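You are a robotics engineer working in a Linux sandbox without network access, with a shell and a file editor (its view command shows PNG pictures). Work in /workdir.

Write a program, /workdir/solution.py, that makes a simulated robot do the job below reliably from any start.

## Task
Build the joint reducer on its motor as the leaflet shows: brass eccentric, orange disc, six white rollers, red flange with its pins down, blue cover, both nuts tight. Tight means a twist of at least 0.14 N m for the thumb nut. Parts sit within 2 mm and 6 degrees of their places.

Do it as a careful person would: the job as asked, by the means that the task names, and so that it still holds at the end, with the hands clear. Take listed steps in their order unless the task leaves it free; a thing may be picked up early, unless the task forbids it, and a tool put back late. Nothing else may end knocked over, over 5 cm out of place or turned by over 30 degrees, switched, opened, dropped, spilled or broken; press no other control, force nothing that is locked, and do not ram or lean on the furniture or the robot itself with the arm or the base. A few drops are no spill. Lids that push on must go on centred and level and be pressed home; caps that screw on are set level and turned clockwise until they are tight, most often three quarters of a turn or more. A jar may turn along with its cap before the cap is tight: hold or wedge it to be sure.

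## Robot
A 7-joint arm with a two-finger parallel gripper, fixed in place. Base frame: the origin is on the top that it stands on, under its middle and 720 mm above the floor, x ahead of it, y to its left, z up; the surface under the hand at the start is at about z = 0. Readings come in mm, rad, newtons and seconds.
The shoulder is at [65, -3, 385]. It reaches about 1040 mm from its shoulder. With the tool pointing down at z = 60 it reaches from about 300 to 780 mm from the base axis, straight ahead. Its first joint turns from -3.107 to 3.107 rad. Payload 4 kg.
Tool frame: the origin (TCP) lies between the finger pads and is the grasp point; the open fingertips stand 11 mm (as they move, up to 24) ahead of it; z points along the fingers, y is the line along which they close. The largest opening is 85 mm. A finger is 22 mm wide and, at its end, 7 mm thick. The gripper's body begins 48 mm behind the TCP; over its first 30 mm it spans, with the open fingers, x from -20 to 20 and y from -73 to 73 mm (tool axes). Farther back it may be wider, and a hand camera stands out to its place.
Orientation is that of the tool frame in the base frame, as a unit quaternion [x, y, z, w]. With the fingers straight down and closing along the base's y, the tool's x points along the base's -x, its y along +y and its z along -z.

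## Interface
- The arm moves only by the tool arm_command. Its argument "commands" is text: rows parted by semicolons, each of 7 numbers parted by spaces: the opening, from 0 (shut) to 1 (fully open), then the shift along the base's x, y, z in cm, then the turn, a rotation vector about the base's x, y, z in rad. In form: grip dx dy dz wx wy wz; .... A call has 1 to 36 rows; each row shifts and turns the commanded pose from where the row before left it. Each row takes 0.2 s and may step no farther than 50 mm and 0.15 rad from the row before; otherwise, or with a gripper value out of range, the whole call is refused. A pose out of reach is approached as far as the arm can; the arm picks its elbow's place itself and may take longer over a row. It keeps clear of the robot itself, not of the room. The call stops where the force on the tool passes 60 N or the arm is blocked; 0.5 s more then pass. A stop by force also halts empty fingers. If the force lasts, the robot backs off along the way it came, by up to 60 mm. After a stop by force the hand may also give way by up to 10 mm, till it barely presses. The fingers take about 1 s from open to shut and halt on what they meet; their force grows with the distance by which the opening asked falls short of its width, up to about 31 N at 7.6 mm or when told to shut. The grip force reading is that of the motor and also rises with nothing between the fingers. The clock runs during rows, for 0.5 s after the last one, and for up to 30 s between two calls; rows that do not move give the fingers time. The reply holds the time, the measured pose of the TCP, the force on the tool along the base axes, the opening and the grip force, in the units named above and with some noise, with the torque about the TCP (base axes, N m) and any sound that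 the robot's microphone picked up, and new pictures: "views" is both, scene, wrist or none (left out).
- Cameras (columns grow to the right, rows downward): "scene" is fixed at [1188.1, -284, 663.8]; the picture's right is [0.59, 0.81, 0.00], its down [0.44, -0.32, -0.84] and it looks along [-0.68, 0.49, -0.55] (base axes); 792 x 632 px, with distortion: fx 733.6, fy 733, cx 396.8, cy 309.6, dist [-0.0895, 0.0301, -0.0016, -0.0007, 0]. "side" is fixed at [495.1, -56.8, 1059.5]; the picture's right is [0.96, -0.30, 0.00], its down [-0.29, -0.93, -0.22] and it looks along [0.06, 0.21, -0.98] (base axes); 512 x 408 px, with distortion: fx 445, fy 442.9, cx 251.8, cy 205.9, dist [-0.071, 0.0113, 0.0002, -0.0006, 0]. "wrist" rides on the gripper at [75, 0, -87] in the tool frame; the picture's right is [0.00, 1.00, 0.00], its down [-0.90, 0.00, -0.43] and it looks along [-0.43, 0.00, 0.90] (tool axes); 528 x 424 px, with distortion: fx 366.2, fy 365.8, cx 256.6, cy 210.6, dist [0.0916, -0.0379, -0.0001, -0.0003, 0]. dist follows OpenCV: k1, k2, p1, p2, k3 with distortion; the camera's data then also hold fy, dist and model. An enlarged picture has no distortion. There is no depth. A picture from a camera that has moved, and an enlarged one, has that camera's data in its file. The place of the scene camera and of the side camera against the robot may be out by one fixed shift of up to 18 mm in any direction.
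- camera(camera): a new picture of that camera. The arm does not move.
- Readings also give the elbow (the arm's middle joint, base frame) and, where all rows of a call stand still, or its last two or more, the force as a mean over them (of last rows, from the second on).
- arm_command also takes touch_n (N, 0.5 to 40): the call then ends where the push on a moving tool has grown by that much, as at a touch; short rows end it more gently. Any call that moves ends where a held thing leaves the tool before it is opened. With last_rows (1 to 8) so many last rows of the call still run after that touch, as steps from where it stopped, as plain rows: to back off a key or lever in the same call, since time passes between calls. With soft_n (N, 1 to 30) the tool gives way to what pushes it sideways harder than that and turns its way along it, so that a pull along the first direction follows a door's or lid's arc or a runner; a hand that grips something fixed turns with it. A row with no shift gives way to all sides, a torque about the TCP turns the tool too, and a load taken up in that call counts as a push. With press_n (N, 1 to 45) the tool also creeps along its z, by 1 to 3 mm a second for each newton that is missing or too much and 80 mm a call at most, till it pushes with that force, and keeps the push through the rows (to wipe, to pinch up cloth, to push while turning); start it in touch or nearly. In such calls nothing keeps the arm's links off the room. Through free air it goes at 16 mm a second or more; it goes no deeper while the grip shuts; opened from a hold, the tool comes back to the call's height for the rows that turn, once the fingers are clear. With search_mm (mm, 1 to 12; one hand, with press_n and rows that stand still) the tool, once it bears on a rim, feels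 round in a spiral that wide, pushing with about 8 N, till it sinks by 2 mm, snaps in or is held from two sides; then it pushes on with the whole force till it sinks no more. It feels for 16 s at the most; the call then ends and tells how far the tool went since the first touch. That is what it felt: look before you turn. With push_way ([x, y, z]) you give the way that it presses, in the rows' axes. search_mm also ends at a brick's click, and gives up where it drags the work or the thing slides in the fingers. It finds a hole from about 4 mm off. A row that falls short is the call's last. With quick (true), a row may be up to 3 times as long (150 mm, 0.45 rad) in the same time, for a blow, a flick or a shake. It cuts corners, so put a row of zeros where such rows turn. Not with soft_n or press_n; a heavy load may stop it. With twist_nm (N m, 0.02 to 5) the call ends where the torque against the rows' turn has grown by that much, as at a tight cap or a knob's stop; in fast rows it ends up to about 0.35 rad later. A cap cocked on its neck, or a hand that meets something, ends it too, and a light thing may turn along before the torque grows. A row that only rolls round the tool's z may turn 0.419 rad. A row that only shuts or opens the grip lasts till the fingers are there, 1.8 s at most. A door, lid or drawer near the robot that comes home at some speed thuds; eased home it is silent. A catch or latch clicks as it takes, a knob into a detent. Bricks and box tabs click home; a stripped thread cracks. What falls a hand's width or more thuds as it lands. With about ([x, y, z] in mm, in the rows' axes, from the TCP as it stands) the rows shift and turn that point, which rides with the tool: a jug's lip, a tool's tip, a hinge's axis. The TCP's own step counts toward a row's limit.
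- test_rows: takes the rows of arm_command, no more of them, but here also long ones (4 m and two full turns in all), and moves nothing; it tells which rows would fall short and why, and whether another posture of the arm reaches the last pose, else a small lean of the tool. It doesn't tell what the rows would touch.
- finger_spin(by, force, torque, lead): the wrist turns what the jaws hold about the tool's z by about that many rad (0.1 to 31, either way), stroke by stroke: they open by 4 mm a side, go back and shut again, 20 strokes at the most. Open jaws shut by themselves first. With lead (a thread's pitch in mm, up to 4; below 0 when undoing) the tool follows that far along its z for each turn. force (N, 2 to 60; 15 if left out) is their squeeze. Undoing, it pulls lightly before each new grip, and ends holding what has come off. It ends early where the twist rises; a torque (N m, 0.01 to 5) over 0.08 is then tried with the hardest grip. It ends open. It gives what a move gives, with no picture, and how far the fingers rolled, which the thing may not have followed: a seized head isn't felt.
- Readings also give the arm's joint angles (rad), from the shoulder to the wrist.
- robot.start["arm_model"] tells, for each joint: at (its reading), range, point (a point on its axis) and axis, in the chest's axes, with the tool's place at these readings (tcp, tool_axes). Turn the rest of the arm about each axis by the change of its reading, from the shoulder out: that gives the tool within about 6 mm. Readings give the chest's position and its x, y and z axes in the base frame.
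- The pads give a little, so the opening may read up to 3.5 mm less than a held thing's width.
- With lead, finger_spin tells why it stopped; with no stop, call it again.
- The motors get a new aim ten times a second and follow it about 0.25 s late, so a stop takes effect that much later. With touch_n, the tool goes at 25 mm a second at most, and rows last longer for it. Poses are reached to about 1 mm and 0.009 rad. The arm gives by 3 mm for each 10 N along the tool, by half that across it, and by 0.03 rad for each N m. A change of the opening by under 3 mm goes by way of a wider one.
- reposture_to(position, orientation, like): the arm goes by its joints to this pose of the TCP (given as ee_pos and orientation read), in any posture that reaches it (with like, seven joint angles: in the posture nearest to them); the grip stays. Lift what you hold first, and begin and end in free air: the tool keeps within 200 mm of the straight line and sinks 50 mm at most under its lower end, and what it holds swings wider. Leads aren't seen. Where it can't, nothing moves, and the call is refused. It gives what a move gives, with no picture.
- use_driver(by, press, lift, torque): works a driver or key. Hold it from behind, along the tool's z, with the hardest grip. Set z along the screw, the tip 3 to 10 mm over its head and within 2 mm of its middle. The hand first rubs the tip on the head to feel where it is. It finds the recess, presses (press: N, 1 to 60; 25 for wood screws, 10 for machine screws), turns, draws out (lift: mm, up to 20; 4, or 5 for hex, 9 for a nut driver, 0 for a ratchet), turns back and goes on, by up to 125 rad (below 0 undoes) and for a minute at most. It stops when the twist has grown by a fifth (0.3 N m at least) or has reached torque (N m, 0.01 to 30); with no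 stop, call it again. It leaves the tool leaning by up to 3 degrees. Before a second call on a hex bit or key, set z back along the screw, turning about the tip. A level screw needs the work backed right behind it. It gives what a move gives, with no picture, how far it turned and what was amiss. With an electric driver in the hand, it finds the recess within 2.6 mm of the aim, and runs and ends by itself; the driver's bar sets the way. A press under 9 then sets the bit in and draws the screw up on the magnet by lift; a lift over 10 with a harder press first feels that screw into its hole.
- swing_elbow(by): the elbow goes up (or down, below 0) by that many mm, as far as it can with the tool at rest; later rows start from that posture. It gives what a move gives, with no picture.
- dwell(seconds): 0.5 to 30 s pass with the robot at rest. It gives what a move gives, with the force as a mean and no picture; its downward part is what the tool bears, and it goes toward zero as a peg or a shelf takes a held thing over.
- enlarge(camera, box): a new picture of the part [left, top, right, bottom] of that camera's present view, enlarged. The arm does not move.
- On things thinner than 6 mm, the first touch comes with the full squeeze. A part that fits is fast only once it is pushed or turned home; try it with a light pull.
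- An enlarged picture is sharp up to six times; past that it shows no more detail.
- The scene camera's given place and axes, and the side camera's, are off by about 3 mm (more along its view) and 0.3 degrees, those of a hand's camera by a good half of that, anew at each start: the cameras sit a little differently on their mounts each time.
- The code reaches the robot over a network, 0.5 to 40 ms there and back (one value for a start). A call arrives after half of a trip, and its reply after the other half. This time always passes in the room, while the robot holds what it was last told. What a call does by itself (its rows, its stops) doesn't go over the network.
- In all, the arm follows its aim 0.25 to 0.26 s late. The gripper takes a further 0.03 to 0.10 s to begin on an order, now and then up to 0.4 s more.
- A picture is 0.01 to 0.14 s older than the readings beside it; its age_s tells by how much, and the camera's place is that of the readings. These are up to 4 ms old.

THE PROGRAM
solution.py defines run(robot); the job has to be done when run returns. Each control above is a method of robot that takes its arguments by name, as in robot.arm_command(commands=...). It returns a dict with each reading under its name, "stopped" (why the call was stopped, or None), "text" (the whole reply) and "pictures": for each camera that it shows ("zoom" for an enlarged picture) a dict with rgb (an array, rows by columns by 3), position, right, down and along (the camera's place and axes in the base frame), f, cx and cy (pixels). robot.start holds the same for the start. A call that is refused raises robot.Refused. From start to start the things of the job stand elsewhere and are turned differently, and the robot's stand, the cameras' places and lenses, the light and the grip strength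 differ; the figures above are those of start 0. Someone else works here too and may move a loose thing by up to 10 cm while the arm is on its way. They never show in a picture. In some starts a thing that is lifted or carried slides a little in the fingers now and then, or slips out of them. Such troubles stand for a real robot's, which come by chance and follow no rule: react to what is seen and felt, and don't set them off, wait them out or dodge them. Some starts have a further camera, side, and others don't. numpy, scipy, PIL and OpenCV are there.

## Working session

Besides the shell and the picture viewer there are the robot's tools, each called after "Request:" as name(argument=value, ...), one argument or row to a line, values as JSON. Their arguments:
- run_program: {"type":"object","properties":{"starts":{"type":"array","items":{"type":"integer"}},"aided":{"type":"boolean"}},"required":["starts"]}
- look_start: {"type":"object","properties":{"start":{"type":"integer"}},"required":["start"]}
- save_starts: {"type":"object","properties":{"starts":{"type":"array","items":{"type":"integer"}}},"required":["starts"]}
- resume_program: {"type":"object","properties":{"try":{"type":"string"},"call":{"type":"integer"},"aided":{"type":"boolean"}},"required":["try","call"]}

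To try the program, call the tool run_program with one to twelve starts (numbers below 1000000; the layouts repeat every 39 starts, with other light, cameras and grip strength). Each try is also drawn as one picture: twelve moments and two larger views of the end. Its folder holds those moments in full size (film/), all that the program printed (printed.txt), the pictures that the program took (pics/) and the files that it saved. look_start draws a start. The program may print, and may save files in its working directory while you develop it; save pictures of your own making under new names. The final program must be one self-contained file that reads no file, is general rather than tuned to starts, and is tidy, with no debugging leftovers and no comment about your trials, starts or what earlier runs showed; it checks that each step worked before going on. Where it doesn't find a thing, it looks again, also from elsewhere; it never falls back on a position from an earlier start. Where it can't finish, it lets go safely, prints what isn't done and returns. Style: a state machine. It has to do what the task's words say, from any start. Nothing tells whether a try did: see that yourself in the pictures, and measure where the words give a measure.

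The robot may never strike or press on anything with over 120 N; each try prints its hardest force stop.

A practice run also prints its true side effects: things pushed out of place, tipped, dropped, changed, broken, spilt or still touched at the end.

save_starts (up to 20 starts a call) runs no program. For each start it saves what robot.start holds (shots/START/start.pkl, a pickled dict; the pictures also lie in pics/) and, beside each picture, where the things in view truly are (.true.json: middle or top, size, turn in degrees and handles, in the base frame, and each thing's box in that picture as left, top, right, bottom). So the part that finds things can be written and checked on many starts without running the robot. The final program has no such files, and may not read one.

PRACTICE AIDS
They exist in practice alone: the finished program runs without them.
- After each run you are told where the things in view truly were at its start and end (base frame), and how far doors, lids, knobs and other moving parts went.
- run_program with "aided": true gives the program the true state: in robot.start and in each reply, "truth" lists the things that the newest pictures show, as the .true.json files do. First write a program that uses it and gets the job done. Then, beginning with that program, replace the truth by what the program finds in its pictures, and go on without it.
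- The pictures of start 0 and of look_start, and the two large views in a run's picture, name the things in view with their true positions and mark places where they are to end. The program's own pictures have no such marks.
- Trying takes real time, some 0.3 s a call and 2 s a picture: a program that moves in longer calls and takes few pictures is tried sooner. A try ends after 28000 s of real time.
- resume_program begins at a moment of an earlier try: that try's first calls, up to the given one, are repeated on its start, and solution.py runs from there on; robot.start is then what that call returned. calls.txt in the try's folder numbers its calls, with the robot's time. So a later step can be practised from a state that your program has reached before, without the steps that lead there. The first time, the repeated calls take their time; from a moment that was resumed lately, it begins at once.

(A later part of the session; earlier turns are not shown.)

```bash
cd /workdir && cat src/d_vision.py src/f_bench.py
```

```text
# ---------------------------------------------------------------- fitting shapes to pictures

class View:
    """A picture without distortion, with its camera."""

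    def __init__(self, picture, mount_error=Pose(np.zeros(3)), blinds=()):
        self.f, self.middle = picture["f"], np.array([picture["cx"], picture["cy"]])
        self.rgb = np.ascontiguousarray(picture["rgb"])
        if "dist" in picture:
            lens = [np.array([[self.f, 0, picture["cx"]], [0, fy, picture["cy"]], [0, 0, 1]])
                    for fy in (picture["fy"], self.f)]
            maps = cv2.initUndistortRectifyMap(lens[0], np.array(picture["dist"]), None, lens[1],
                                               self.rgb.shape[1::-1], cv2.CV_32FC1)
            self.rgb = cv2.remap(self.rgb, *maps, cv2.INTER_CUBIC, borderMode=cv2.BORDER_REPLICATE)
        self.stated = stated_camera(picture)
        self.camera = self.stated @ mount_error
        self.blinds = list(blinds)
        self.size = np.array(self.rgb.shape[1::-1])
        self.smooth = cv2.GaussianBlur(self.rgb.astype(np.float32) + 24, (0, 0), 0.7)
        self.fields = {}
        self.grain = max(0.0025, float(np.percentile(self.gradients()[2][::3, ::3], 35)))

    def project(self, points, camera=None):
        local = (camera or self.camera).inverse() @ points
        return self.middle + self.f * local[..., :2] / np.maximum(local[..., 2:], 1.0)

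    def rays(self, pixels):
        offsets = (np.asarray(pixels, float) - self.middle) / self.f
        return np.concatenate([offsets, np.ones_like(offsets[..., :1])], axis=-1) @ self.camera.R.T

    def on_level(self, pixels, z):
        rays = self.rays(pixels)
        return self.camera.p + rays * (z - self.camera.p[2]) / np.minimum(rays[..., 2:], -1e-3)

    def scale(self, point):
        """Pixels per mm at this point."""
        return self.f / max((point - self.camera.p) @ self.camera.axis, 1.0)

    def shows(self, points, border=3):
        pixels = self.project(points)
        return np.all((pixels >= border) & (pixels < self.size - border), axis=-1)

    def hidden(self, points, things):
        """Which of these points lie behind one of the things."""
        runs, behind = 0.88 * (self.camera.p - points), np.zeros(len(points), bool)
        for thing in things:
            behind |= thing.crosses(points, runs)
        return behind

    def gradients(self):
        """The colour gradient's doubled-angle parts and its strength, against the brightness around it."""
        level = 8 * cv2.blur(self.smooth.mean(axis=2), (7, 7))[..., None]
        dx, dy = cv2.Sobel(self.smooth, cv2.CV_32F, 1, 0) / level, cv2.Sobel(self.smooth, cv2.CV_32F, 0, 1) / level
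        a, b = (dx * dx - dy * dy).mean(axis=2), 2 * (dx * dy).mean(axis=2)
        return a, b, np.sqrt((dx * dx + dy * dy).mean(axis=2))

    def edge_field(self, spread):
        """For each pixel the direction of the edges near it, as a doubled angle, of length 1 on a clear edge."""
        spread = round(spread * 2) / 2
        if spread not in self.fields:
            a, b, strength = self.gradients()
            power = cv2.morphologyEx(strength, cv2.MORPH_TOPHAT, np.ones((9, 9))) ** 2
            clear = power / (power + (4 * self.grain) ** 2 + 0.25 * cv2.dilate(power, np.ones((5, 5))))
            field_ = np.dstack([a, b]) * (clear / (strength ** 2 + 1e-12))[..., None]
            self.fields[spread] = 1.25 * cv2.GaussianBlur(field_, (0, 0), spread) * np.hypot(1, spread / 1.5) if spread else 1.25 * field_
        return self.fields[spread]

    @cached_property
    def tint(self):
        """For each pixel its redness and yellowness."""
        return -np.diff(np.log(np.maximum(self.smooth - 16, 1)), axis=2)

    @cached_property
    def segments(self):
        """The straight edges, in brightness or in colour, as pairs of pixels."""
        warmth = cv2.GaussianBlur(self.tint.sum(axis=2), (0, 0), 1.0)
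        images = (self.rgb.mean(axis=2), 128 + 250 * (warmth - np.median(warmth)))
        found = [cv2.createLineSegmentDetector().detect(np.uint8(np.clip(image, 0, 255)))[0] for image in images]
        return np.vstack([np.zeros((0, 2, 2))] + [lines.reshape(-1, 2, 2) for lines in found if lines is not None])

    def outline(self, thing, others=()):
        """The thing's edge samples that this view should show: points in its own frame, pixels, normals, weights."""
        edges = thing.shape.edges(thing.pose.inverse() @ self.camera.p)
        edges = edges[self.shows(thing.pose @ edges[:, :3])]
        edges = edges[~self.hidden(thing.pose @ edges[:, :3], [thing, *others, *self.blinds])]
        pixels = self.project(thing.pose @ edges[:, :3])
        along = self.project(thing.pose @ (edges[:, :3] + 0.01 * edges[:, 3:])) - pixels
        weights = np.linalg.norm(along, axis=1) / (0.01 * self.scale(thing.pose.p))
        return edges[:, :3], pixels, unit(along)[:, ::-1] * (1, -1), np.minimum(weights, 2.0)

    def agreement(self, pixels, normals, spread=0.0):
        """How well the picture's edges run as the samples say, from -1 to 1; pixels may have a leading axis."""
        found = sample(self.edge_field(spread), pixels)
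        x, y = normals[..., 0], normals[..., 1]
        return found[..., 0] * (x * x - y * y) + found[..., 1] * 2 * x * y

    def nearest_edges(self, pixels, normals, reach):
        """For each sample, how far along its normal the most likely edge lies, and how sure that is."""
        steps = np.arange(-np.ceil(reach) - 1.5, np.ceil(reach) + 1.6, 0.5)
        across = pixels[:, None] + steps[:, None] * normals[:, None]
        sideways = (normals[:, ::-1] * (1, -1))[:, None]
        profile = sum(sample(self.smooth, across + k * sideways, cv2.BORDER_REPLICATE) for k in (-1.3, 0, 1.3)) / 3
        slope = np.sqrt(((profile[:, 2:] - profile[:, :-2]) ** 2).mean(axis=2)) / profile.mean(axis=(1, 2))[:, None]
        before, here, after = slope[:, :-2], slope[:, 1:-1], slope[:, 2:]
        merit = np.where((here >= before) & (here > after), np.sqrt(here) * np.exp(-(steps[2:-2] / reach) ** 2), 0)
        peak = np.arange(len(pixels)), merit.argmax(axis=1)
        bend = np.minimum(before[peak] - 2 * here[peak] + after[peak], -1e-9)
        offsets = steps[2:-2][peak[1]] + np.clip(0.25 * (before[peak] - after[peak]) / bend, -0.25, 0.25)
        return offsets, (merit[peak] > 0) * here[peak] ** 2 / (here[peak] ** 2 + (5 * self.grain) ** 2)


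def sample(image, pixels, border=cv2.BORDER_CONSTANT):
    grid = np.asarray(pixels, np.float32).reshape(-1, pixels.shape[-2], 2)
    found = cv2.remap(image, grid, None, cv2.INTER_LINEAR, borderMode=border)
    return found.reshape(pixels.shape[:-1] + image.shape[2:])


def refine(thing, views, slack, others=(), reaches=(2.0, 1.2, 0.8, 0.5, 0.4), frame=np.eye(3)):
    """Fits the thing's pose to the edges in the views; slack is how far it may shift and turn along frame's axes."""
    basis = (np.kron(np.eye(2), frame) * slack)[:, np.flatnonzero(slack)]
    change, probes = np.zeros(basis.shape[1]), np.eye(basis.shape[1])
    for reach in reaches:
        pose = nudged(thing.pose, basis @ change)
        errors, slopes, weights = [], [], []
        for view in views:
            points, pixels, normals, lengths = view.outline(Thing(thing.shape, pose), others)
            if len(points) > 5:
                scale = view.scale(pose @ points.mean(axis=0))
                offsets, sure = view.nearest_edges(pixels, normals, max(1.5, reach * scale))
                moved = np.array([view.project(nudged(thing.pose, basis @ (change + 0.01 * probe)) @ points) for probe in probes])
                errors.append(-offsets / scale)
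                slopes.append(((moved - pixels) * normals).sum(axis=2).T / (0.01 * scale))
                weights.append(lengths * sure)
        if not errors:
            return Thing(thing.shape, thing.pose, 0.0)
        errors, slopes, weights, step = np.concatenate(errors), np.vstack(slopes), np.concatenate(weights), 0 * change
        for _ in range(6):
            pull = 0.25 * weights / ((0.3 * reach) ** 2 + (errors + slopes @ step) ** 2)
            step = -np.linalg.solve(slopes.T @ (pull[:, None] * slopes) + probes, slopes.T @ (pull * errors) + change)
        change = change + step
    return rated(Thing(thing.shape, nudged(thing.pose, basis @ change)), views, others)


def rated(thing, views, others=()):
    """The thing with its score in these views."""
    total, length = 0.0, 8.0
    for view in views:
        _, pixels, normals, weights = view.outline(thing, others)
        if len(pixels):
            near = pixels + np.array([-0.7, 0, 0.7])[:, None, None] * normals
            total += view.agreement(near, normals).max(axis=0) @ weights
            length += weights.sum()
    return Thing(thing.shape, thing.pose, total / length, length)


def slide(thing, views, reach, step, others=()):
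    """The thing at the level shift, up to reach, where its outline fits the views best."""
    shifts = level_shifts(reach, step)
    totals, length = -1e-6 * np.linalg.norm(shifts, axis=1), 8.0
    for view in views:
        points, pixels, normals, weights = view.outline(thing, others)
        if len(pixels) >= 10:
            anchor = thing.pose @ points.mean(axis=0)
            moves = view.project(anchor + shifts) - view.project(anchor)
            totals += view.agreement(pixels + moves[:, None], normals, 0.5 * step * view.scale(anchor)) @ weights
            length += weights.sum()
    return Thing(thing.shape, thing.pose.shifted(shifts[totals.argmax()]), totals.max() / length, length)


@lru_cache
def level_shifts(reach, step):
    ticks = np.arange(-np.ceil(reach / step), np.ceil(reach / step) + 1) * step
    return np.array([(x, y, 0.0) for x in ticks for y in ticks if np.hypot(x, y) <= reach + step / 2])


def surest(things, count):
    return sorted(things, key=lambda thing: -thing.score)[:count]


def best(things):
    return max(things, key=lambda thing: thing.score)


def likeliest(things, count):
    return sorted(things, key=lambda thing: -thing.evidence)[:count]


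# ---------------------------------------------------------------- the bench, and moving over it

HIGH_FLOOR, LOW_FLOOR = 290.0, 42.0


class Bench:
    """What is known to stand on the bench."""

    def __init__(self):
        self.fixtures = [Thing(PEDESTAL, Pose(np.zeros(3)))]
        self.loose = []
        self.fitted = []
        self.ground = []
        self.tint = None

    def things(self, *without):
        return [thing for thing in self.fixtures + self.loose + self.fitted if thing not in without]

    def take_stock(self, views, measured=None, missing=None):
        """Brings the list of loose things, but for one just measured, in line with what the views show."""
        for part in [thing for thing in self.loose if thing.shape is not CLUTTER and thing is not measured]:
            showing = [view for view in views if view.shows(part.pose.p, 22 * view.scale(part.pose.p))]
            if showing:
                seen = refine(part, showing, (1.5, 1.5, 0, 0, 0, 0), in_the_way(part.pose.p, showing, self.things(part)))
                if seen.score > max(0.55, part.score - 0.1):
                    part.pose = seen.pose
                elif seen.score < 0.3 and seen.shown > 4 * part.shape.size:
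                    self.loose.remove(part)
        self.loose += find_parts(views, self.things(), self.tint, missing)

    def clearance(self, points, margins=0.0, without=(), floor=0.0):
        """How much room the points have beyond their margins, up to 30 mm."""
        room = np.minimum(points[..., 2] - floor, 40.0)
        for thing in self.things(*without):
            room = np.minimum(room, thing.distance(points, 40.0))
        return min(30.0, np.min(room - margins))


class Rig:
    """The arm and its camera over the bench."""

    def __init__(self, robot):
        self.robot, self.arm, self.bench = robot, Arm(robot), Bench()
        self.lens = robot.start["pictures"]["wrist"]
        self.mount_error = Pose(np.zeros(3))
        self.held = None
        self.floor = HIGH_FLOOR

    def room(self, pose, opening=None, held=None, **options):
        """The clearance of the hand at this pose, with a thing that it holds (posed in the tool's frame)."""
        points, margins = hand_points(round(self.arm.width if opening is None else opening))
        if held:
            points = np.vstack([points, held.pose @ held.shape.surface])
            margins = np.concatenate([margins, np.zeros(len(held.shape.surface))])
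        return self.bench.clearance(pose @ points, margins, **options)

    def free(self, pose):
        return self.room(pose, held=self.held, floor=self.floor)

    def route(self, goal):
        """The lowest easy way to the goal that keeps clear of everything, as poses."""
        arm, start = self.arm, self.arm.aim
        room, ease = min(13.0, self.free(start), self.free(goal)) - 1, min(0.15, arm.ease(start), arm.ease(goal)) - 0.1
        top = max(start.p[2], goal.p[2])
        levels = (None, *(z for z in (top, 100, 135, 170, 220, 280, 340) if z >= top))
        for (room, ease), level, upright in product(((room, ease), (min(room, 0.4 * room), ease - 0.2)), levels, (False, True)):
            ends = [Pose(at_height(pose.p, level or pose.p[2]), pose.R) for pose in (start, goal)]
            stops = [start, ends[0], *([self.neutral(pose) for pose in ends] if upright else []), ends[1], goal]
            poses = [pose for a, b in zip(stops, stops[1:]) if a is start or np.abs(a.p - b.p).max() + np.abs(a.R - b.R).max() > 1e-3
                     for pose in arm.path(a, b, arc=True)]
            if all(arm.ease(pose) >= ease for pose in poses) and all(self.free(pose) >= room for pose in self.dense(poses)):
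                return poses
        raise NoWay("there is no free way for the hand")

    def dense(self, poses):
        return [pose for a, b in zip([self.arm.aim, *poses], poses) for pose in self.arm.path(a, b, 24.0)]

    def neutral(self, pose):
        """An easy pose near this one, with the fingers straight down."""
        bearing, radius = self.arm.bearing(pose.p), np.clip(apart(pose.p, self.arm.shoulder), 430, 620)
        return Pose(at_height(self.arm.shoulder + radius * flat(bearing), pose.p[2]), tool_turn(bearing))

    def untwist(self):
        """Brings the arm back to its usual posture, high above everything."""
        self.arm.move(Pose(at_height(self.arm.pose.p, max(self.arm.pose.p[2], 380)), self.arm.pose.R))
        self.arm.reposture(self.neutral(self.arm.pose))

    def travel(self, goal):
        for attempt in range(4):
            self.arm.follow(self.route(goal))
            arrived = not self.arm.off(goal, 8.0, 0.06)
            if self.arm.twisted() or (attempt and not arrived):
                self.untwist()
            elif arrived:
                return
        raise Trouble("the arm does not get where it is sent")

    def stand_off(self, target, distance, slant=0.0, heading=None, spread=0.9, without=()):
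        """Moves the camera to look at the target, as nearly as it can at that slant and heading; tells if it could."""
        arm, options = self.arm, []
        wanted = lean_and_heading(arm.aim)[1] if heading is None else heading
        for side, off in product(arm.bearing(target) + np.arange(-2.0, 2.1, 0.25), np.arange(-spread, spread + 0.01, 0.1)):
            tool = tool_turn(side, CAMERA_SLANT + slant + off)
            pose = Pose(target - tool @ (CAMERA_IN_TOOL @ (UP * distance)), tool)
            ease = arm.ease(pose)
            if ease > 0.1:
                options.append((abs(off) + (0.1 if heading is None else 0.6) * abs(wrap(side - wanted)) - 0.5 * ease, pose))
        poses = (pose for _, pose in sorted(options, key=lambda option: option[0]) if self.room(pose, FULL_OPENING, floor=self.floor) > 8
                 and self.bench.clearance(np.linspace(target, pose @ CAMERA_IN_TOOL.p, 40)[4:], without=without) > 3)
        for pose in islice(poses, 4):
            with suppress(NoWay):
                self.travel(pose)
                if arm.opening < FULL_OPENING:
                    arm.grip(FULL_OPENING)
                return True
        return False

    def approach(self, goal):
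        """Goes the last stretch to the goal gently, and corrects what the arm is off by."""
        arm = self.arm
        way = arm.aim.p - goal.p
        for rest in (14.0, 0.0):
            if arm.correct(goal.shifted(unit(way) * min(rest, np.linalg.norm(way))), 5.0, touch_n=6):
                raise Trouble("the hand met something")
        for _ in range(3):
            if apart(arm.pose.p, goal.p) > 0.5 or arm.off(goal, 1.0, 0.012):
                arm.correct(goal, touch_n=6)

    def release(self, opening):
        self.held = None
        self.arm.grip(opening)

    def feel_held(self, carried=True):
        """Measures how the part sits between the fingers: off their middle when just gripped, slid or tipped when carried."""
        shape, pose = self.held.shape, self.held.pose
        view = self.look_at(self.arm.pose @ pose.p, shape.size + 14)
        tool, spin = view.blinds[0].pose, 0.03 * (shape.fold < 24)
        if carried:
            frame = turn(swing(tool.axis, -UP)) @ tool.R
            guesses = [nudged(tool @ pose, np.array([0, 0, -slid, *(tipped * tool.R[:, 1])]))
                       for slid, tipped in product((0, 2, 4, 6, 9), (0, -0.15, 0.15))]
            fits = [refine(Thing(shape, guess), [view], (0.15, 0.3, 1.5, 0.005, 0.04, spin), frame=frame) for guess in guesses]
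            seen = best([fits[0]] + [replace(fit, score=fit.score - 0.05) for fit in fits[1:]])
        else:
            seen = refine(Thing(shape, tool @ pose), [view], (1.0, 0.5, 0.2, 0.005, 0.01, spin), frame=tool.R)
        self.held = Thing(shape, tool.inverse() @ seen.pose, seen.score)
        return view

    def view(self, picture):
        tool = stated_camera(picture) @ CAMERA_IN_TOOL.inverse()
        return View(picture, self.mount_error, [Thing(hand_shape(round(self.arm.width)), tool)])

    def look(self):
        return self.view(self.robot.camera(camera="wrist")["pictures"]["wrist"])

    def zoom(self, middle, half):
        """An enlarged view round this pixel, reaching half pixels up and down."""
        size = np.array(self.lens["rgb"].shape[1::-1])
        half = np.clip(half, size[1] / 12, size[1] / 2 - 1) * size / size[1]
        middle = np.clip(middle, half, size - half)
        box = [int(x) for x in (*(middle - half), *(middle + half))]
        return self.view(self.robot.enlarge(camera="wrist", box=box)["pictures"]["zoom"])

    def look_at(self, point, half):
        """An enlarged view that shows at least half mm round the point."""
        local = (self.arm.pose @ CAMERA_IN_TOOL).inverse() @ point
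        scale = self.lens["f"] / max(local[2], 1.0)
        return self.zoom((self.lens["cx"], self.lens["cy"]) + scale * local[:2], scale * half)

    def tiles(self):
        """Three enlarged views that together show all that the open fingers leave free."""
        size = np.array(self.lens["rgb"].shape[1::-1])
        return [self.zoom(size * middle, 0.28 * size[1]) for middle in ((0.28, 0.3), (0.72, 0.3), (0.5, 0.72))]
```

Request:
run_program(
  starts=[400,401,402,403,404,405,406,407],
)

```text
start 400: the program ran to its end; ended at 1246 s after 536 calls; force stops 0; side effects: none; picture: runs/035_start400/film.png
truly, at the start (base frame, mm): brass eccentric middle [712.0, 183.0, 9.0], turned 174.0 degrees; lobed disc middle [713.0, 297.0, 22.0], turned 15.0 degrees; ring roller middle [538.0, 135.0, 10.0], turned 70.0 degrees; ring roller middle [505.0, 92.0, 10.0], turned 72.0 degrees; ring roller middle [517.0, 350.0, 10.0], turned 92.0 degrees; ring roller middle [564.0, 172.0, 10.0], turned 64.0 degrees; ring roller middle [629.0, 270.0, 18.0], turned 112.0 degrees; ring roller middle [682.0, 134.0, 10.0], turned 56.0 degrees; output flange middle [764.0, 72.0, 20.0], turned 128.0 degrees; reducer cover middle [846.0, 393.0, 9.0], turned -48.0 degrees; thumb nut middle [539.0, 406.0, 13.0], turned 77.0 degrees; thumb nut middle [575.0, 361.0, 13.0], turned -9.0 degrees; peg holder middle [410.0, 265.0, 8.0], turned 0.0 degrees; power connector middle [245.0, 240.0, 11.0], turned -5.0 degrees; plug-in relay middle [195.0, 310.0, 17.0], turned 6.0 degrees; motor connector middle [190.0, 225.0, 11.0], turned 3.0 degrees
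truly, at the end (base frame, mm): brass eccentric middle [577.0, 255.0, 78.0], turned 1.0 degrees; lobed disc middle [575.0, 255.0, 77.0], turned 0.0 degrees; ring roller middle [591.0, 226.0, 82.0], turned 26.0 degrees; ring roller middle [558.0, 284.0, 82.0], turned 101.0 degrees; ring roller middle [608.0, 255.0, 82.0], turned 47.0 degrees; ring roller middle [542.0, 255.0, 82.0], turned -85.0 degrees; ring roller middle [558.0, 226.0, 82.0], turned -22.0 degrees; ring roller middle [591.0, 284.0, 82.0], turned -50.0 degrees; output flange middle [575.0, 255.0, 95.0], turned 71.0 degrees; reducer cover middle [575.0, 255.0, 101.0], turned -120.0 degrees; thumb nut middle [608.0, 255.0, 111.0], turned 23.0 degrees; thumb nut middle [542.0, 255.0, 111.0], turned -156.0 degrees; disc holder middle [715.0, 265.0, 11.0], turned 0.0 degrees; peg holder middle [410.0, 265.0, 8.0], turned 0.0 degrees; reducer leaflet middle [523.0, 566.0, 133.0], turned 2.0 degrees
The reducer is built.

start 401: the program ran to its end; ended at 1097 s after 453 calls; force stops 0; side effects: none; picture: runs/035_start401/film.png
truly, at the start (base frame, mm): brass eccentric middle [391.0, 496.0, 6.0], turned -22.0 degrees; lobed disc middle [383.0, 694.0, 22.0], turned 62.0 degrees; ring roller middle [279.0, 258.0, 10.0], turned -146.0 degrees; ring roller middle [294.0, 663.0, 10.0], turned 99.0 degrees; ring roller middle [190.0, 583.0, 10.0], turned -45.0 degrees; ring roller middle [284.0, 732.0, 10.0], turned 15.0 degrees; ring roller middle [168.0, 638.0, 10.0], turned -7.0 degrees; ring roller middle [168.0, 501.0, 10.0], turned 137.0 degrees; output flange middle [320.0, 441.0, 20.0], turned 20.0 degrees; reducer cover middle [511.0, 513.0, 9.0], turned 60.0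 degrees; thumb nut middle [398.0, 425.0, 13.0], turned 149.0 degrees; thumb nut middle [126.0, 363.0, 22.0], turned -23.0 degrees; peg holder middle [112.0, 409.0, 8.0], turned 47.0 degrees; disc holder middle [407.0, 674.0, 11.0], turned 47.0 degrees
truly, at the end (base frame, mm): brass eccentric middle [263.0, 554.0, 78.0], turned 47.0 degrees; lobed disc middle [262.0, 552.0, 77.0], turned 45.0 degrees; ring roller middle [230.0, 560.0, 82.0], turned 17.0 degrees; ring roller middle [294.0, 543.0, 82.0], turned -98.0 degrees; ring roller middle [238.0, 528.0, 82.0], turned -104.0 degrees; ring roller middle [253.0, 584.0, 82.0], turned 136.0 degrees; ring roller middle [285.0, 575.0, 82.0], turned 23.0 degrees; ring roller middle [270.0, 520.0, 82.0], turned -178.0 degrees; output flange middle [262.0, 552.0, 95.0], turned -27.0 degrees; reducer cover middle [262.0, 552.0, 101.0], turned 105.0 degrees; thumb nut middle [238.0, 528.0, 111.0], turned 167.0 degrees; thumb nut middle [285.0, 575.0, 111.0], turned -18.0 degrees; disc holder middle [407.0, 674.0, 11.0], turned 47.0 degrees; reducer leaflet middle [87.0, 833.0, 133.0], turned 46.0 degrees; peg holder middle [112.0, 409.0, 8.0], turned 47.0 degrees
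The reducer is built.

start 402: the program ran to its end; ended at 1140 s after 407 calls; force stops 0; side effects: none; picture: runs/035_start402/film.png
truly, at the start (base frame, mm): brass eccentric middle [386.0, 118.0, 6.0], turned -174.0 degrees; lobed disc middle [752.0, 337.0, 22.0], turned 17.0 degrees; ring roller middle [619.0, 142.0, 10.0], turned 7.0 degrees; ring roller middle [565.0, 102.0, 10.0], turned 66.0 degrees; ring roller middle [450.0, 378.0, 10.0], turned -26.0 degrees; ring roller middle [654.0, 179.0, 10.0], turned -122.0 degrees; ring roller middle [640.0, 383.0, 10.0], turned 42.0 degrees; ring roller middle [694.0, 127.0, 10.0], turned -40.0 degrees; output flange middle [554.0, 151.0, 20.0], turned 177.0 degrees; reducer cover middle [825.0, 152.0, 9.0], turned 151.0 degrees; thumb nut middle [529.0, 359.0, 13.0], turned 130.0 degrees; thumb nut middle [433.0, 426.0, 13.0], turned 55.0 degrees; peg holder middle [410.0, 265.0, 8.0], turned 0.0 degrees; power connector middle [245.0, 240.0, 11.0], turned -5.0 degrees; reducer leaflet middle [499.0, 567.0, 133.0], turned 3.0 degrees; plug-in relay middle [195.0, 310.0, 17.0], turned 6.0 degrees
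truly, at the end (base frame, mm): brass eccentric middle [578.0, 255.0, 78.0], turned -1.0 degrees; lobed disc middle [576.0, 255.0, 77.0], turned 0.0 degrees; ring roller middle [558.0, 226.0, 82.0], turned -112.0 degrees; ring roller middle [591.0, 227.0, 82.0], turned 160.0 degrees; ring roller middle [592.0, 284.0, 82.0], turned -132.0 degrees; ring roller middle [542.0, 255.0, 82.0], turned 163.0 degrees; ring roller middle [608.0, 256.0, 82.0], turned 72.0 degrees; ring roller middle [558.0, 284.0, 82.0], turned 66.0 degrees; output flange middle [575.0, 255.0, 95.0], turned 72.0 degrees; reducer cover middle [825.0, 152.0, 9.0], turned 151.0 degrees; thumb nut middle [529.0, 359.0, 13.0], turned 130.0 degrees; thumb nut middle [433.0, 426.0, 13.0], turned 55.0 degrees; disc holder middle [754.0, 305.0, 11.0], turned 2.0 degrees; peg holder middle [410.0, 265.0, 8.0], turned 0.0 degrees
Not done: cover, nut, nut

start 403: the program ran to its end; ended at 1304 s after 593 calls; force stops 0; side effects: none; picture: runs/035_start403/film.png
truly, at the start (base frame, mm): brass eccentric middle [625.0, 177.0, 6.0], turned 39.0 degrees; lobed disc middle [722.0, 254.0, 22.0], turned -4.0 degrees; ring roller middle [227.0, 204.0, 10.0], turned -112.0 degrees; ring roller middle [390.0, 316.0, 10.0], turned 75.0 degrees; ring roller middle [474.0, 340.0, 10.0], turned 14.0 degrees; ring roller middle [355.0, 319.0, 10.0], turned 9.0 degrees; ring roller middle [278.0, 256.0, 7.0], turned -117.0 degrees; ring roller middle [431.0, 398.0, 10.0], turned 30.0 degrees; output flange middle [748.0, 410.0, 20.0], turned 1.0 degrees; reducer cover middle [559.0, 388.0, 9.0], turned -7.0 degrees; thumb nut middle [274.0, 366.0, 13.0], turned -86.0 degrees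; thumb nut middle [451.0, 116.0, 13.0], turned 10.0 degrees; reducer leaflet middle [513.0, 575.0, 133.0], turned 1.0 degrees; peg holder middle [349.0, 201.0, 8.0], turned -3.0 degrees; power connector middle [195.0, 240.0, 11.0], turned -5.0 degrees; plug-in relay middle [145.0, 310.0, 17.0], turned 6.0 degrees
truly, at the end (base frame, mm): brass eccentric middle [528.0, 255.0, 78.0], turned 1.0 degrees; lobed disc middle [526.0, 255.0, 77.0], turned -1.0 degrees; ring roller middle [542.0, 284.0, 82.0], turned 128.0 degrees; ring roller middle [509.0, 226.0, 82.0], turned -31.0 degrees; ring roller middle [492.0, 255.0, 82.0], turned 103.0 degrees; ring roller middle [558.0, 255.0, 82.0], turned 1.0 degrees; ring roller middle [509.0, 284.0, 82.0], turned 74.0 degrees; ring roller middle [541.0, 227.0, 82.0], turned 30.0 degrees; output flange middle [525.0, 255.0, 95.0], turned -144.0 degrees; reducer cover middle [525.0, 255.0, 101.0], turned -61.0 degrees; thumb nut middle [558.0, 255.0, 111.0], turned -121.0 degrees; thumb nut middle [492.0, 255.0, 111.0], turned -15.0 degrees; disc holder middle [713.0, 224.0, 11.0], turned -19.0 degrees; peg holder middle [349.0, 201.0, 8.0], turned -3.0 degrees; reducer leaflet middle [513.0, 575.0, 133.0], turned 1.0 degrees
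The reducer is built.

start 404: the program ran to its end; ended at 1275 s after 543 calls; force stops 0; side effects: none; picture: runs/035_start404/film.png
truly, at the start (base frame, mm): brass eccentric middle [815.0, 425.0, 6.0], turned 157.0 degrees; lobed disc middle [687.0, 240.0, 22.0], turned 3.0 degrees; ring roller middle [364.0, 265.0, 19.0], turned 141.0 degrees; ring roller middle [326.0, 377.0, 10.0], turned -6.0 degrees; ring roller middle [315.0, 140.0, 10.0], turned 43.0 degrees; ring roller middle [433.0, 75.0, 10.0], turned 52.0 degrees; ring roller middle [472.0, 160.0, 10.0], turned -111.0 degrees; ring roller middle [484.0, 357.0, 10.0], turned -129.0 degrees; output flange middle [782.0, 125.0, 20.0], turned -148.0 degrees; reducer cover middle [784.0, 360.0, 9.0], turned 24.0 degrees; thumb nut middle [585.0, 315.0, 13.0], turned -166.0 degrees; thumb nut middle [627.0, 415.0, 13.0], turned -146.0 degrees; mainboard leaflet middle [-5.0, 579.0, 133.0], turned 0.0 degrees; plug-in relay middle [145.0, 310.0, 17.0], turned 6.0 degrees; power connector middle [195.0, 240.0, 11.0], turned -5.0 degrees; motor connector middle [140.0, 225.0, 11.0], turned 3.0 degrees
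truly, at the end (base frame, mm): brass eccentric middle [528.0, 255.0, 78.0], turned 1.0 degrees; lobed disc middle [527.0, 254.0, 77.0], turned 71.0 degrees; ring roller middle [542.0, 227.0, 82.0], turned 67.0 degrees; ring roller middle [541.0, 284.0, 82.0], turned -111.0 degrees; ring roller middle [508.0, 284.0, 82.0], turned 57.0 degrees; ring roller middle [558.0, 255.0, 82.0], turned 27.0 degrees; ring roller middle [492.0, 255.0, 82.0], turned 146.0 degrees; ring roller middle [509.0, 227.0, 82.0], turned 67.0 degrees; output flange middle [525.0, 255.0, 95.0], turned 0.0 degrees; reducer cover middle [525.0, 256.0, 101.0], turned -120.0 degrees; thumb nut middle [492.0, 255.0, 111.0], turned 152.0 degrees; thumb nut middle [558.0, 255.0, 111.0], turned 162.0 degrees; disc holder middle [682.0, 208.0, 11.0], turned -12.0 degrees; peg holder middle [360.0, 265.0, 8.0], turned 0.0 degrees; reducer leaflet middle [465.0, 561.0, 133.0], turned -2.0 degrees
The reducer is built.

start 405: the program ran to its end; ended at 1086 s after 442 calls; force stops 0; side effects: none; picture: runs/035_start405/film.png
truly, at the start (base frame, mm): brass eccentric middle [459.0, 332.0, 6.0], turned -52.0 degrees; lobed disc middle [680.0, 356.0, 22.0], turned -8.0 degrees; ring roller middle [218.0, 206.0, 10.0], turned 172.0 degrees; ring roller middle [259.0, 291.0, 10.0], turned -37.0 degrees; ring roller middle [309.0, 468.0, 10.0], turned 79.0 degrees; ring roller middle [519.0, 99.0, 10.0], turned -42.0 degrees; ring roller middle [623.0, 129.0, 10.0], turned -1.0 degrees; ring roller middle [572.0, 87.0, 10.0], turned -122.0 degrees; output flange middle [856.0, 106.0, 20.0], turned -178.0 degrees; reducer cover middle [826.0, 303.0, 9.0], turned 159.0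 degrees; thumb nut middle [500.0, 389.0, 13.0], turned 126.0 degrees; thumb nut middle [507.0, 142.0, 13.0], turned 26.0 degrees; plug-in relay middle [145.0, 310.0, 17.0], turned 6.0 degrees; peg holder middle [360.0, 265.0, 8.0], turned 0.0 degrees; mainboard leaflet middle [-5.0, 579.0, 133.0], turned 0.0 degrees; power connector middle [195.0, 240.0, 11.0], turned -5.0 degrees
truly, at the end (base frame, mm): brass eccentric middle [528.0, 255.0, 78.0], turned -3.0 degrees; lobed disc middle [527.0, 257.0, 77.0], turned -72.0 degrees; ring roller middle [508.0, 284.0, 82.0], turned 173.0 degrees; ring roller middle [558.0, 255.0, 82.0], turned -156.0 degrees; ring roller middle [541.0, 284.0, 82.0], turned -24.0 degrees; ring roller middle [492.0, 255.0, 82.0], turned -147.0 degrees; ring roller middle [508.0, 226.0, 82.0], turned -60.0 degrees; ring roller middle [542.0, 226.0, 82.0], turned -108.0 degrees; output flange middle [525.0, 255.0, 95.0], turned -72.0 degrees; reducer cover middle [525.0, 255.0, 101.0], turned 0.0 degrees; thumb nut middle [558.0, 255.0, 111.0], turned 82.0 degrees; thumb nut middle [492.0, 255.0, 111.0], turned -25.0 degrees; disc holder middle [669.0, 326.0, 11.0], turned -23.0 degrees; peg holder middle [360.0, 265.0, 8.0], turned 0.0 degrees; reducer leaflet middle [610.0, 571.0, 133.0], turned -3.0 degrees
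The reducer is built.

start 406: the program ran to its end; ended at 1086 s after 421 calls; force stops 0; side effects: none; picture: runs/035_start406/film.png
truly, at the start (base frame, mm): brass eccentric middle [300.0, -383.0, 6.0], turned 23.0 degrees; lobed disc middle [256.0, -611.0, 22.0], turned -70.0 degrees; ring roller middle [339.0, -551.0, 10.0], turned -116.0 degrees; ring roller middle [381.0, -531.0, 10.0], turned 144.0 degrees; ring roller middle [339.0, -518.0, 10.0], turned 80.0 degrees; ring roller middle [428.0, -410.0, 10.0], turned -136.0 degrees; ring roller middle [163.0, -195.0, 10.0], turned 116.0 degrees; ring roller middle [129.0, -467.0, 10.0], turned -137.0 degrees; output flange middle [404.0, -660.0, 20.0], turned -129.0 degrees; reducer cover middle [73.0, -645.0, 9.0], turned -1.0 degrees; thumb nut middle [47.0, -386.0, 13.0], turned 159.0 degrees; thumb nut middle [69.0, -451.0, 13.0], turned -72.0 degrees; reducer leaflet middle [565.0, -484.0, 133.0], turned -90.0 degrees; peg holder middle [265.0, -310.0, 8.0], turned -90.0 degrees
truly, at the end (base frame, mm): brass eccentric middle [255.0, -477.0, 78.0], turned -89.0 degrees; lobed disc middle [253.0, -477.0, 77.0], turned -18.0 degrees; ring roller middle [226.0, -492.0, 82.0], turned 110.0 degrees; ring roller middle [255.0, -508.0, 82.0], turned 54.0 degrees; ring roller middle [255.0, -442.0, 82.0], turned 65.0 degrees; ring roller middle [283.0, -492.0, 82.0], turned 29.0 degrees; ring roller middle [284.0, -459.0, 82.0], turned 71.0 degrees; ring roller middle [227.0, -459.0, 82.0], turned -120.0 degrees; output flange middle [255.0, -475.0, 95.0], turned -90.0 degrees; reducer cover middle [255.0, -475.0, 101.0], turned 90.0 degrees; thumb nut middle [255.0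, -508.0, 111.0], turned 18.0 degrees; thumb nut middle [255.0, -442.0, 111.0], turned 159.0 degrees; disc holder middle [225.0, -615.0, 11.0], turned -85.0 degrees; peg holder middle [265.0, -310.0, 8.0], turned -90.0 degrees; reducer leaflet middle [565.0, -484.0, 133.0], turned -90.0 degrees
The reducer is built.

start 407: the program ran to its end; ended at 1216 s after 518 calls; force stops 0; side effects: none; picture: runs/035_start407/film.png
truly, at the start (base frame, mm): brass eccentric middle [883.0, 400.0, 6.0], turned 65.0 degrees; lobed disc middle [699.0, 338.0, 22.0], turned 21.0 degrees; ring roller middle [519.0, 335.0, 10.0], turned 139.0 degrees; ring roller middle [443.0, 354.0, 7.0], turned 0.0 degrees; ring roller middle [376.0, 401.0, 10.0], turned -120.0 degrees; ring roller middle [491.0, 75.0, 10.0], turned 109.0 degrees; ring roller middle [500.0, 185.0, 10.0], turned -156.0 degrees; ring roller middle [642.0, 162.0, 10.0], turned 126.0 degrees; output flange middle [817.0, 358.0, 20.0], turned -156.0 degrees; reducer cover middle [739.0, 106.0, 9.0], turned 30.0 degrees; thumb nut middle [399.0, 122.0, 13.0], turned 9.0 degrees; thumb nut middle [564.0, 103.0, 13.0], turned -6.0 degrees; peg holder middle [410.0, 265.0, 8.0], turned 0.0 degrees
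truly, at the end (base frame, mm): brass eccentric middle [577.0, 255.0, 78.0], turned 0.0 degrees; lobed disc middle [576.0, 255.0, 77.0], turned 0.0 degrees; ring roller middle [592.0, 227.0, 82.0], turned 3.0 degrees; ring roller middle [558.0, 284.0, 82.0], turned 127.0 degrees; ring roller middle [592.0, 284.0, 82.0], turned -46.0 degrees; ring roller middle [608.0, 255.0, 82.0], turned 4.0 degrees; ring roller middle [542.0, 255.0, 82.0], turned 99.0 degrees; ring roller middle [558.0, 226.0, 82.0], turned 21.0 degrees; output flange middle [575.0, 255.0, 95.0], turned 144.0 degrees; reducer cover middle [575.0, 255.0, 101.0], turned 0.0 degrees; thumb nut middle [608.0, 255.0, 111.0], turned -18.0 degrees; thumb nut middle [542.0, 255.0, 111.0], turned -33.0 degrees; disc holder middle [704.0, 307.0, 11.0], turned 6.0 degrees; reducer leaflet middle [619.0, 538.0, 133.0], turned 4.0 degrees; peg holder middle [410.0, 265.0, 8.0], turned 0.0 degrees
The reducer is built.
```

```bash
cd /workdir && ls runs/035_start402 && ls runs/035_start402/pics | wc -l && tail -n 110 runs/035_start402/calls.txt | cut -c1-170
```

```text
calls.txt
film
film.png
pics
printed.txt
solution.py
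316
298 485.7 s enlarge
299 488.2 s arm_command
300 489.4 s arm_command
301 490.1 s arm_command
302 491.2 s arm_command
303 491.2 s enlarge
304 492.7 s arm_command
305 499.6 s arm_command
306 499.7 s enlarge
307 501.1 s arm_command
308 502.2 s arm_command
309 504.4 s arm_command
310 505.3 s arm_command
311 506.6 s arm_command
312 506.6 s enlarge
313 508.2 s arm_command
314 509.4 s arm_command
315 509.4 s enlarge
316 512.6 s arm_command
317 514.1 s arm_command
318 514.1 s enlarge
319 516.7 s arm_command
320 516.7 s enlarge
321 517.8 s camera
322 523.8 s arm_command
323 523.8 s enlarge
324 528.0 s arm_command
325 532.6 s arm_command
326 532.6 s enlarge
327 535.0 s arm_command
328 536.1 s arm_command
329 537.3 s arm_command
330 537.3 s enlarge
331 538.8 s arm_command
332 543.1 s arm_command
333 543.1 s enlarge
334 545.2 s arm_command
335 546.4 s arm_command
336 548.1 s arm_command
337 556.9 s arm_command
338 557.8 s arm_command
339 558.9 s arm_command
340 558.9 s enlarge
341 560.7 s enlarge
342 564.4 s arm_command
343 566.7 s arm_command
344 566.7 s enlarge
345 577.4 s arm_command
346 577.5 s enlarge
347 577.5 s enlarge
348 577.6 s enlarge
349 582.4 s arm_command
350 582.4 s enlarge
351 583.7 s camera
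352 614.6 s arm_command
353 614.6 s enlarge
354 615.8 s camera
355 646.8 s arm_command
356 646.8 s enlarge
357 647.9 s camera
358 685.6 s arm_command
359 687.5 s arm_command
360 687.5 s enlarge
361 688.8 s arm_command
362 688.8 s enlarge
363 689.7 s camera
364 727.6 s arm_command
365 728.3 s arm_command
366 728.3 s enlarge
367 729.5 s camera
368 767.4 s arm_command
369 768.2 s arm_command
370 768.2 s enlarge
371 769.5 s camera
372 807.3 s arm_command
373 808.1 s arm_command
374 808.1 s enlarge
375 809.4 s camera
376 847.1 s arm_command
377 847.8 s arm_command
378 847.8 s enlarge
379 849.1 s arm_command
380 849.1 s enlarge
381 849.9 s camera
382 888.0 s arm_command
383 888.8 s arm_command
384 888.8 s enlarge
385 889.9 s camera
386 927.6 s arm_command
387 928.4 s arm_command
388 928.4 s enlarge
389 929.6 s camera
390 960.6 s arm_command
391 960.6 s enlarge
392 961.8 s camera
393 992.7 s arm_command
394 992.7 s enlarge
395 993.8 s camera
396 1031.5 s arm_command
397 1032.5 s arm_command
398 1032.5 s enlarge
399 1033.7 s camera
400 1071.5 s arm_command
401 1072.2 s arm_command
402 1072.2 s enlarge
403 1073.1 s camera
404 1104.2 s arm_command
405 1104.2 s enlarge
406 1105.5 s camera
407 1140.0 s arm_command
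```

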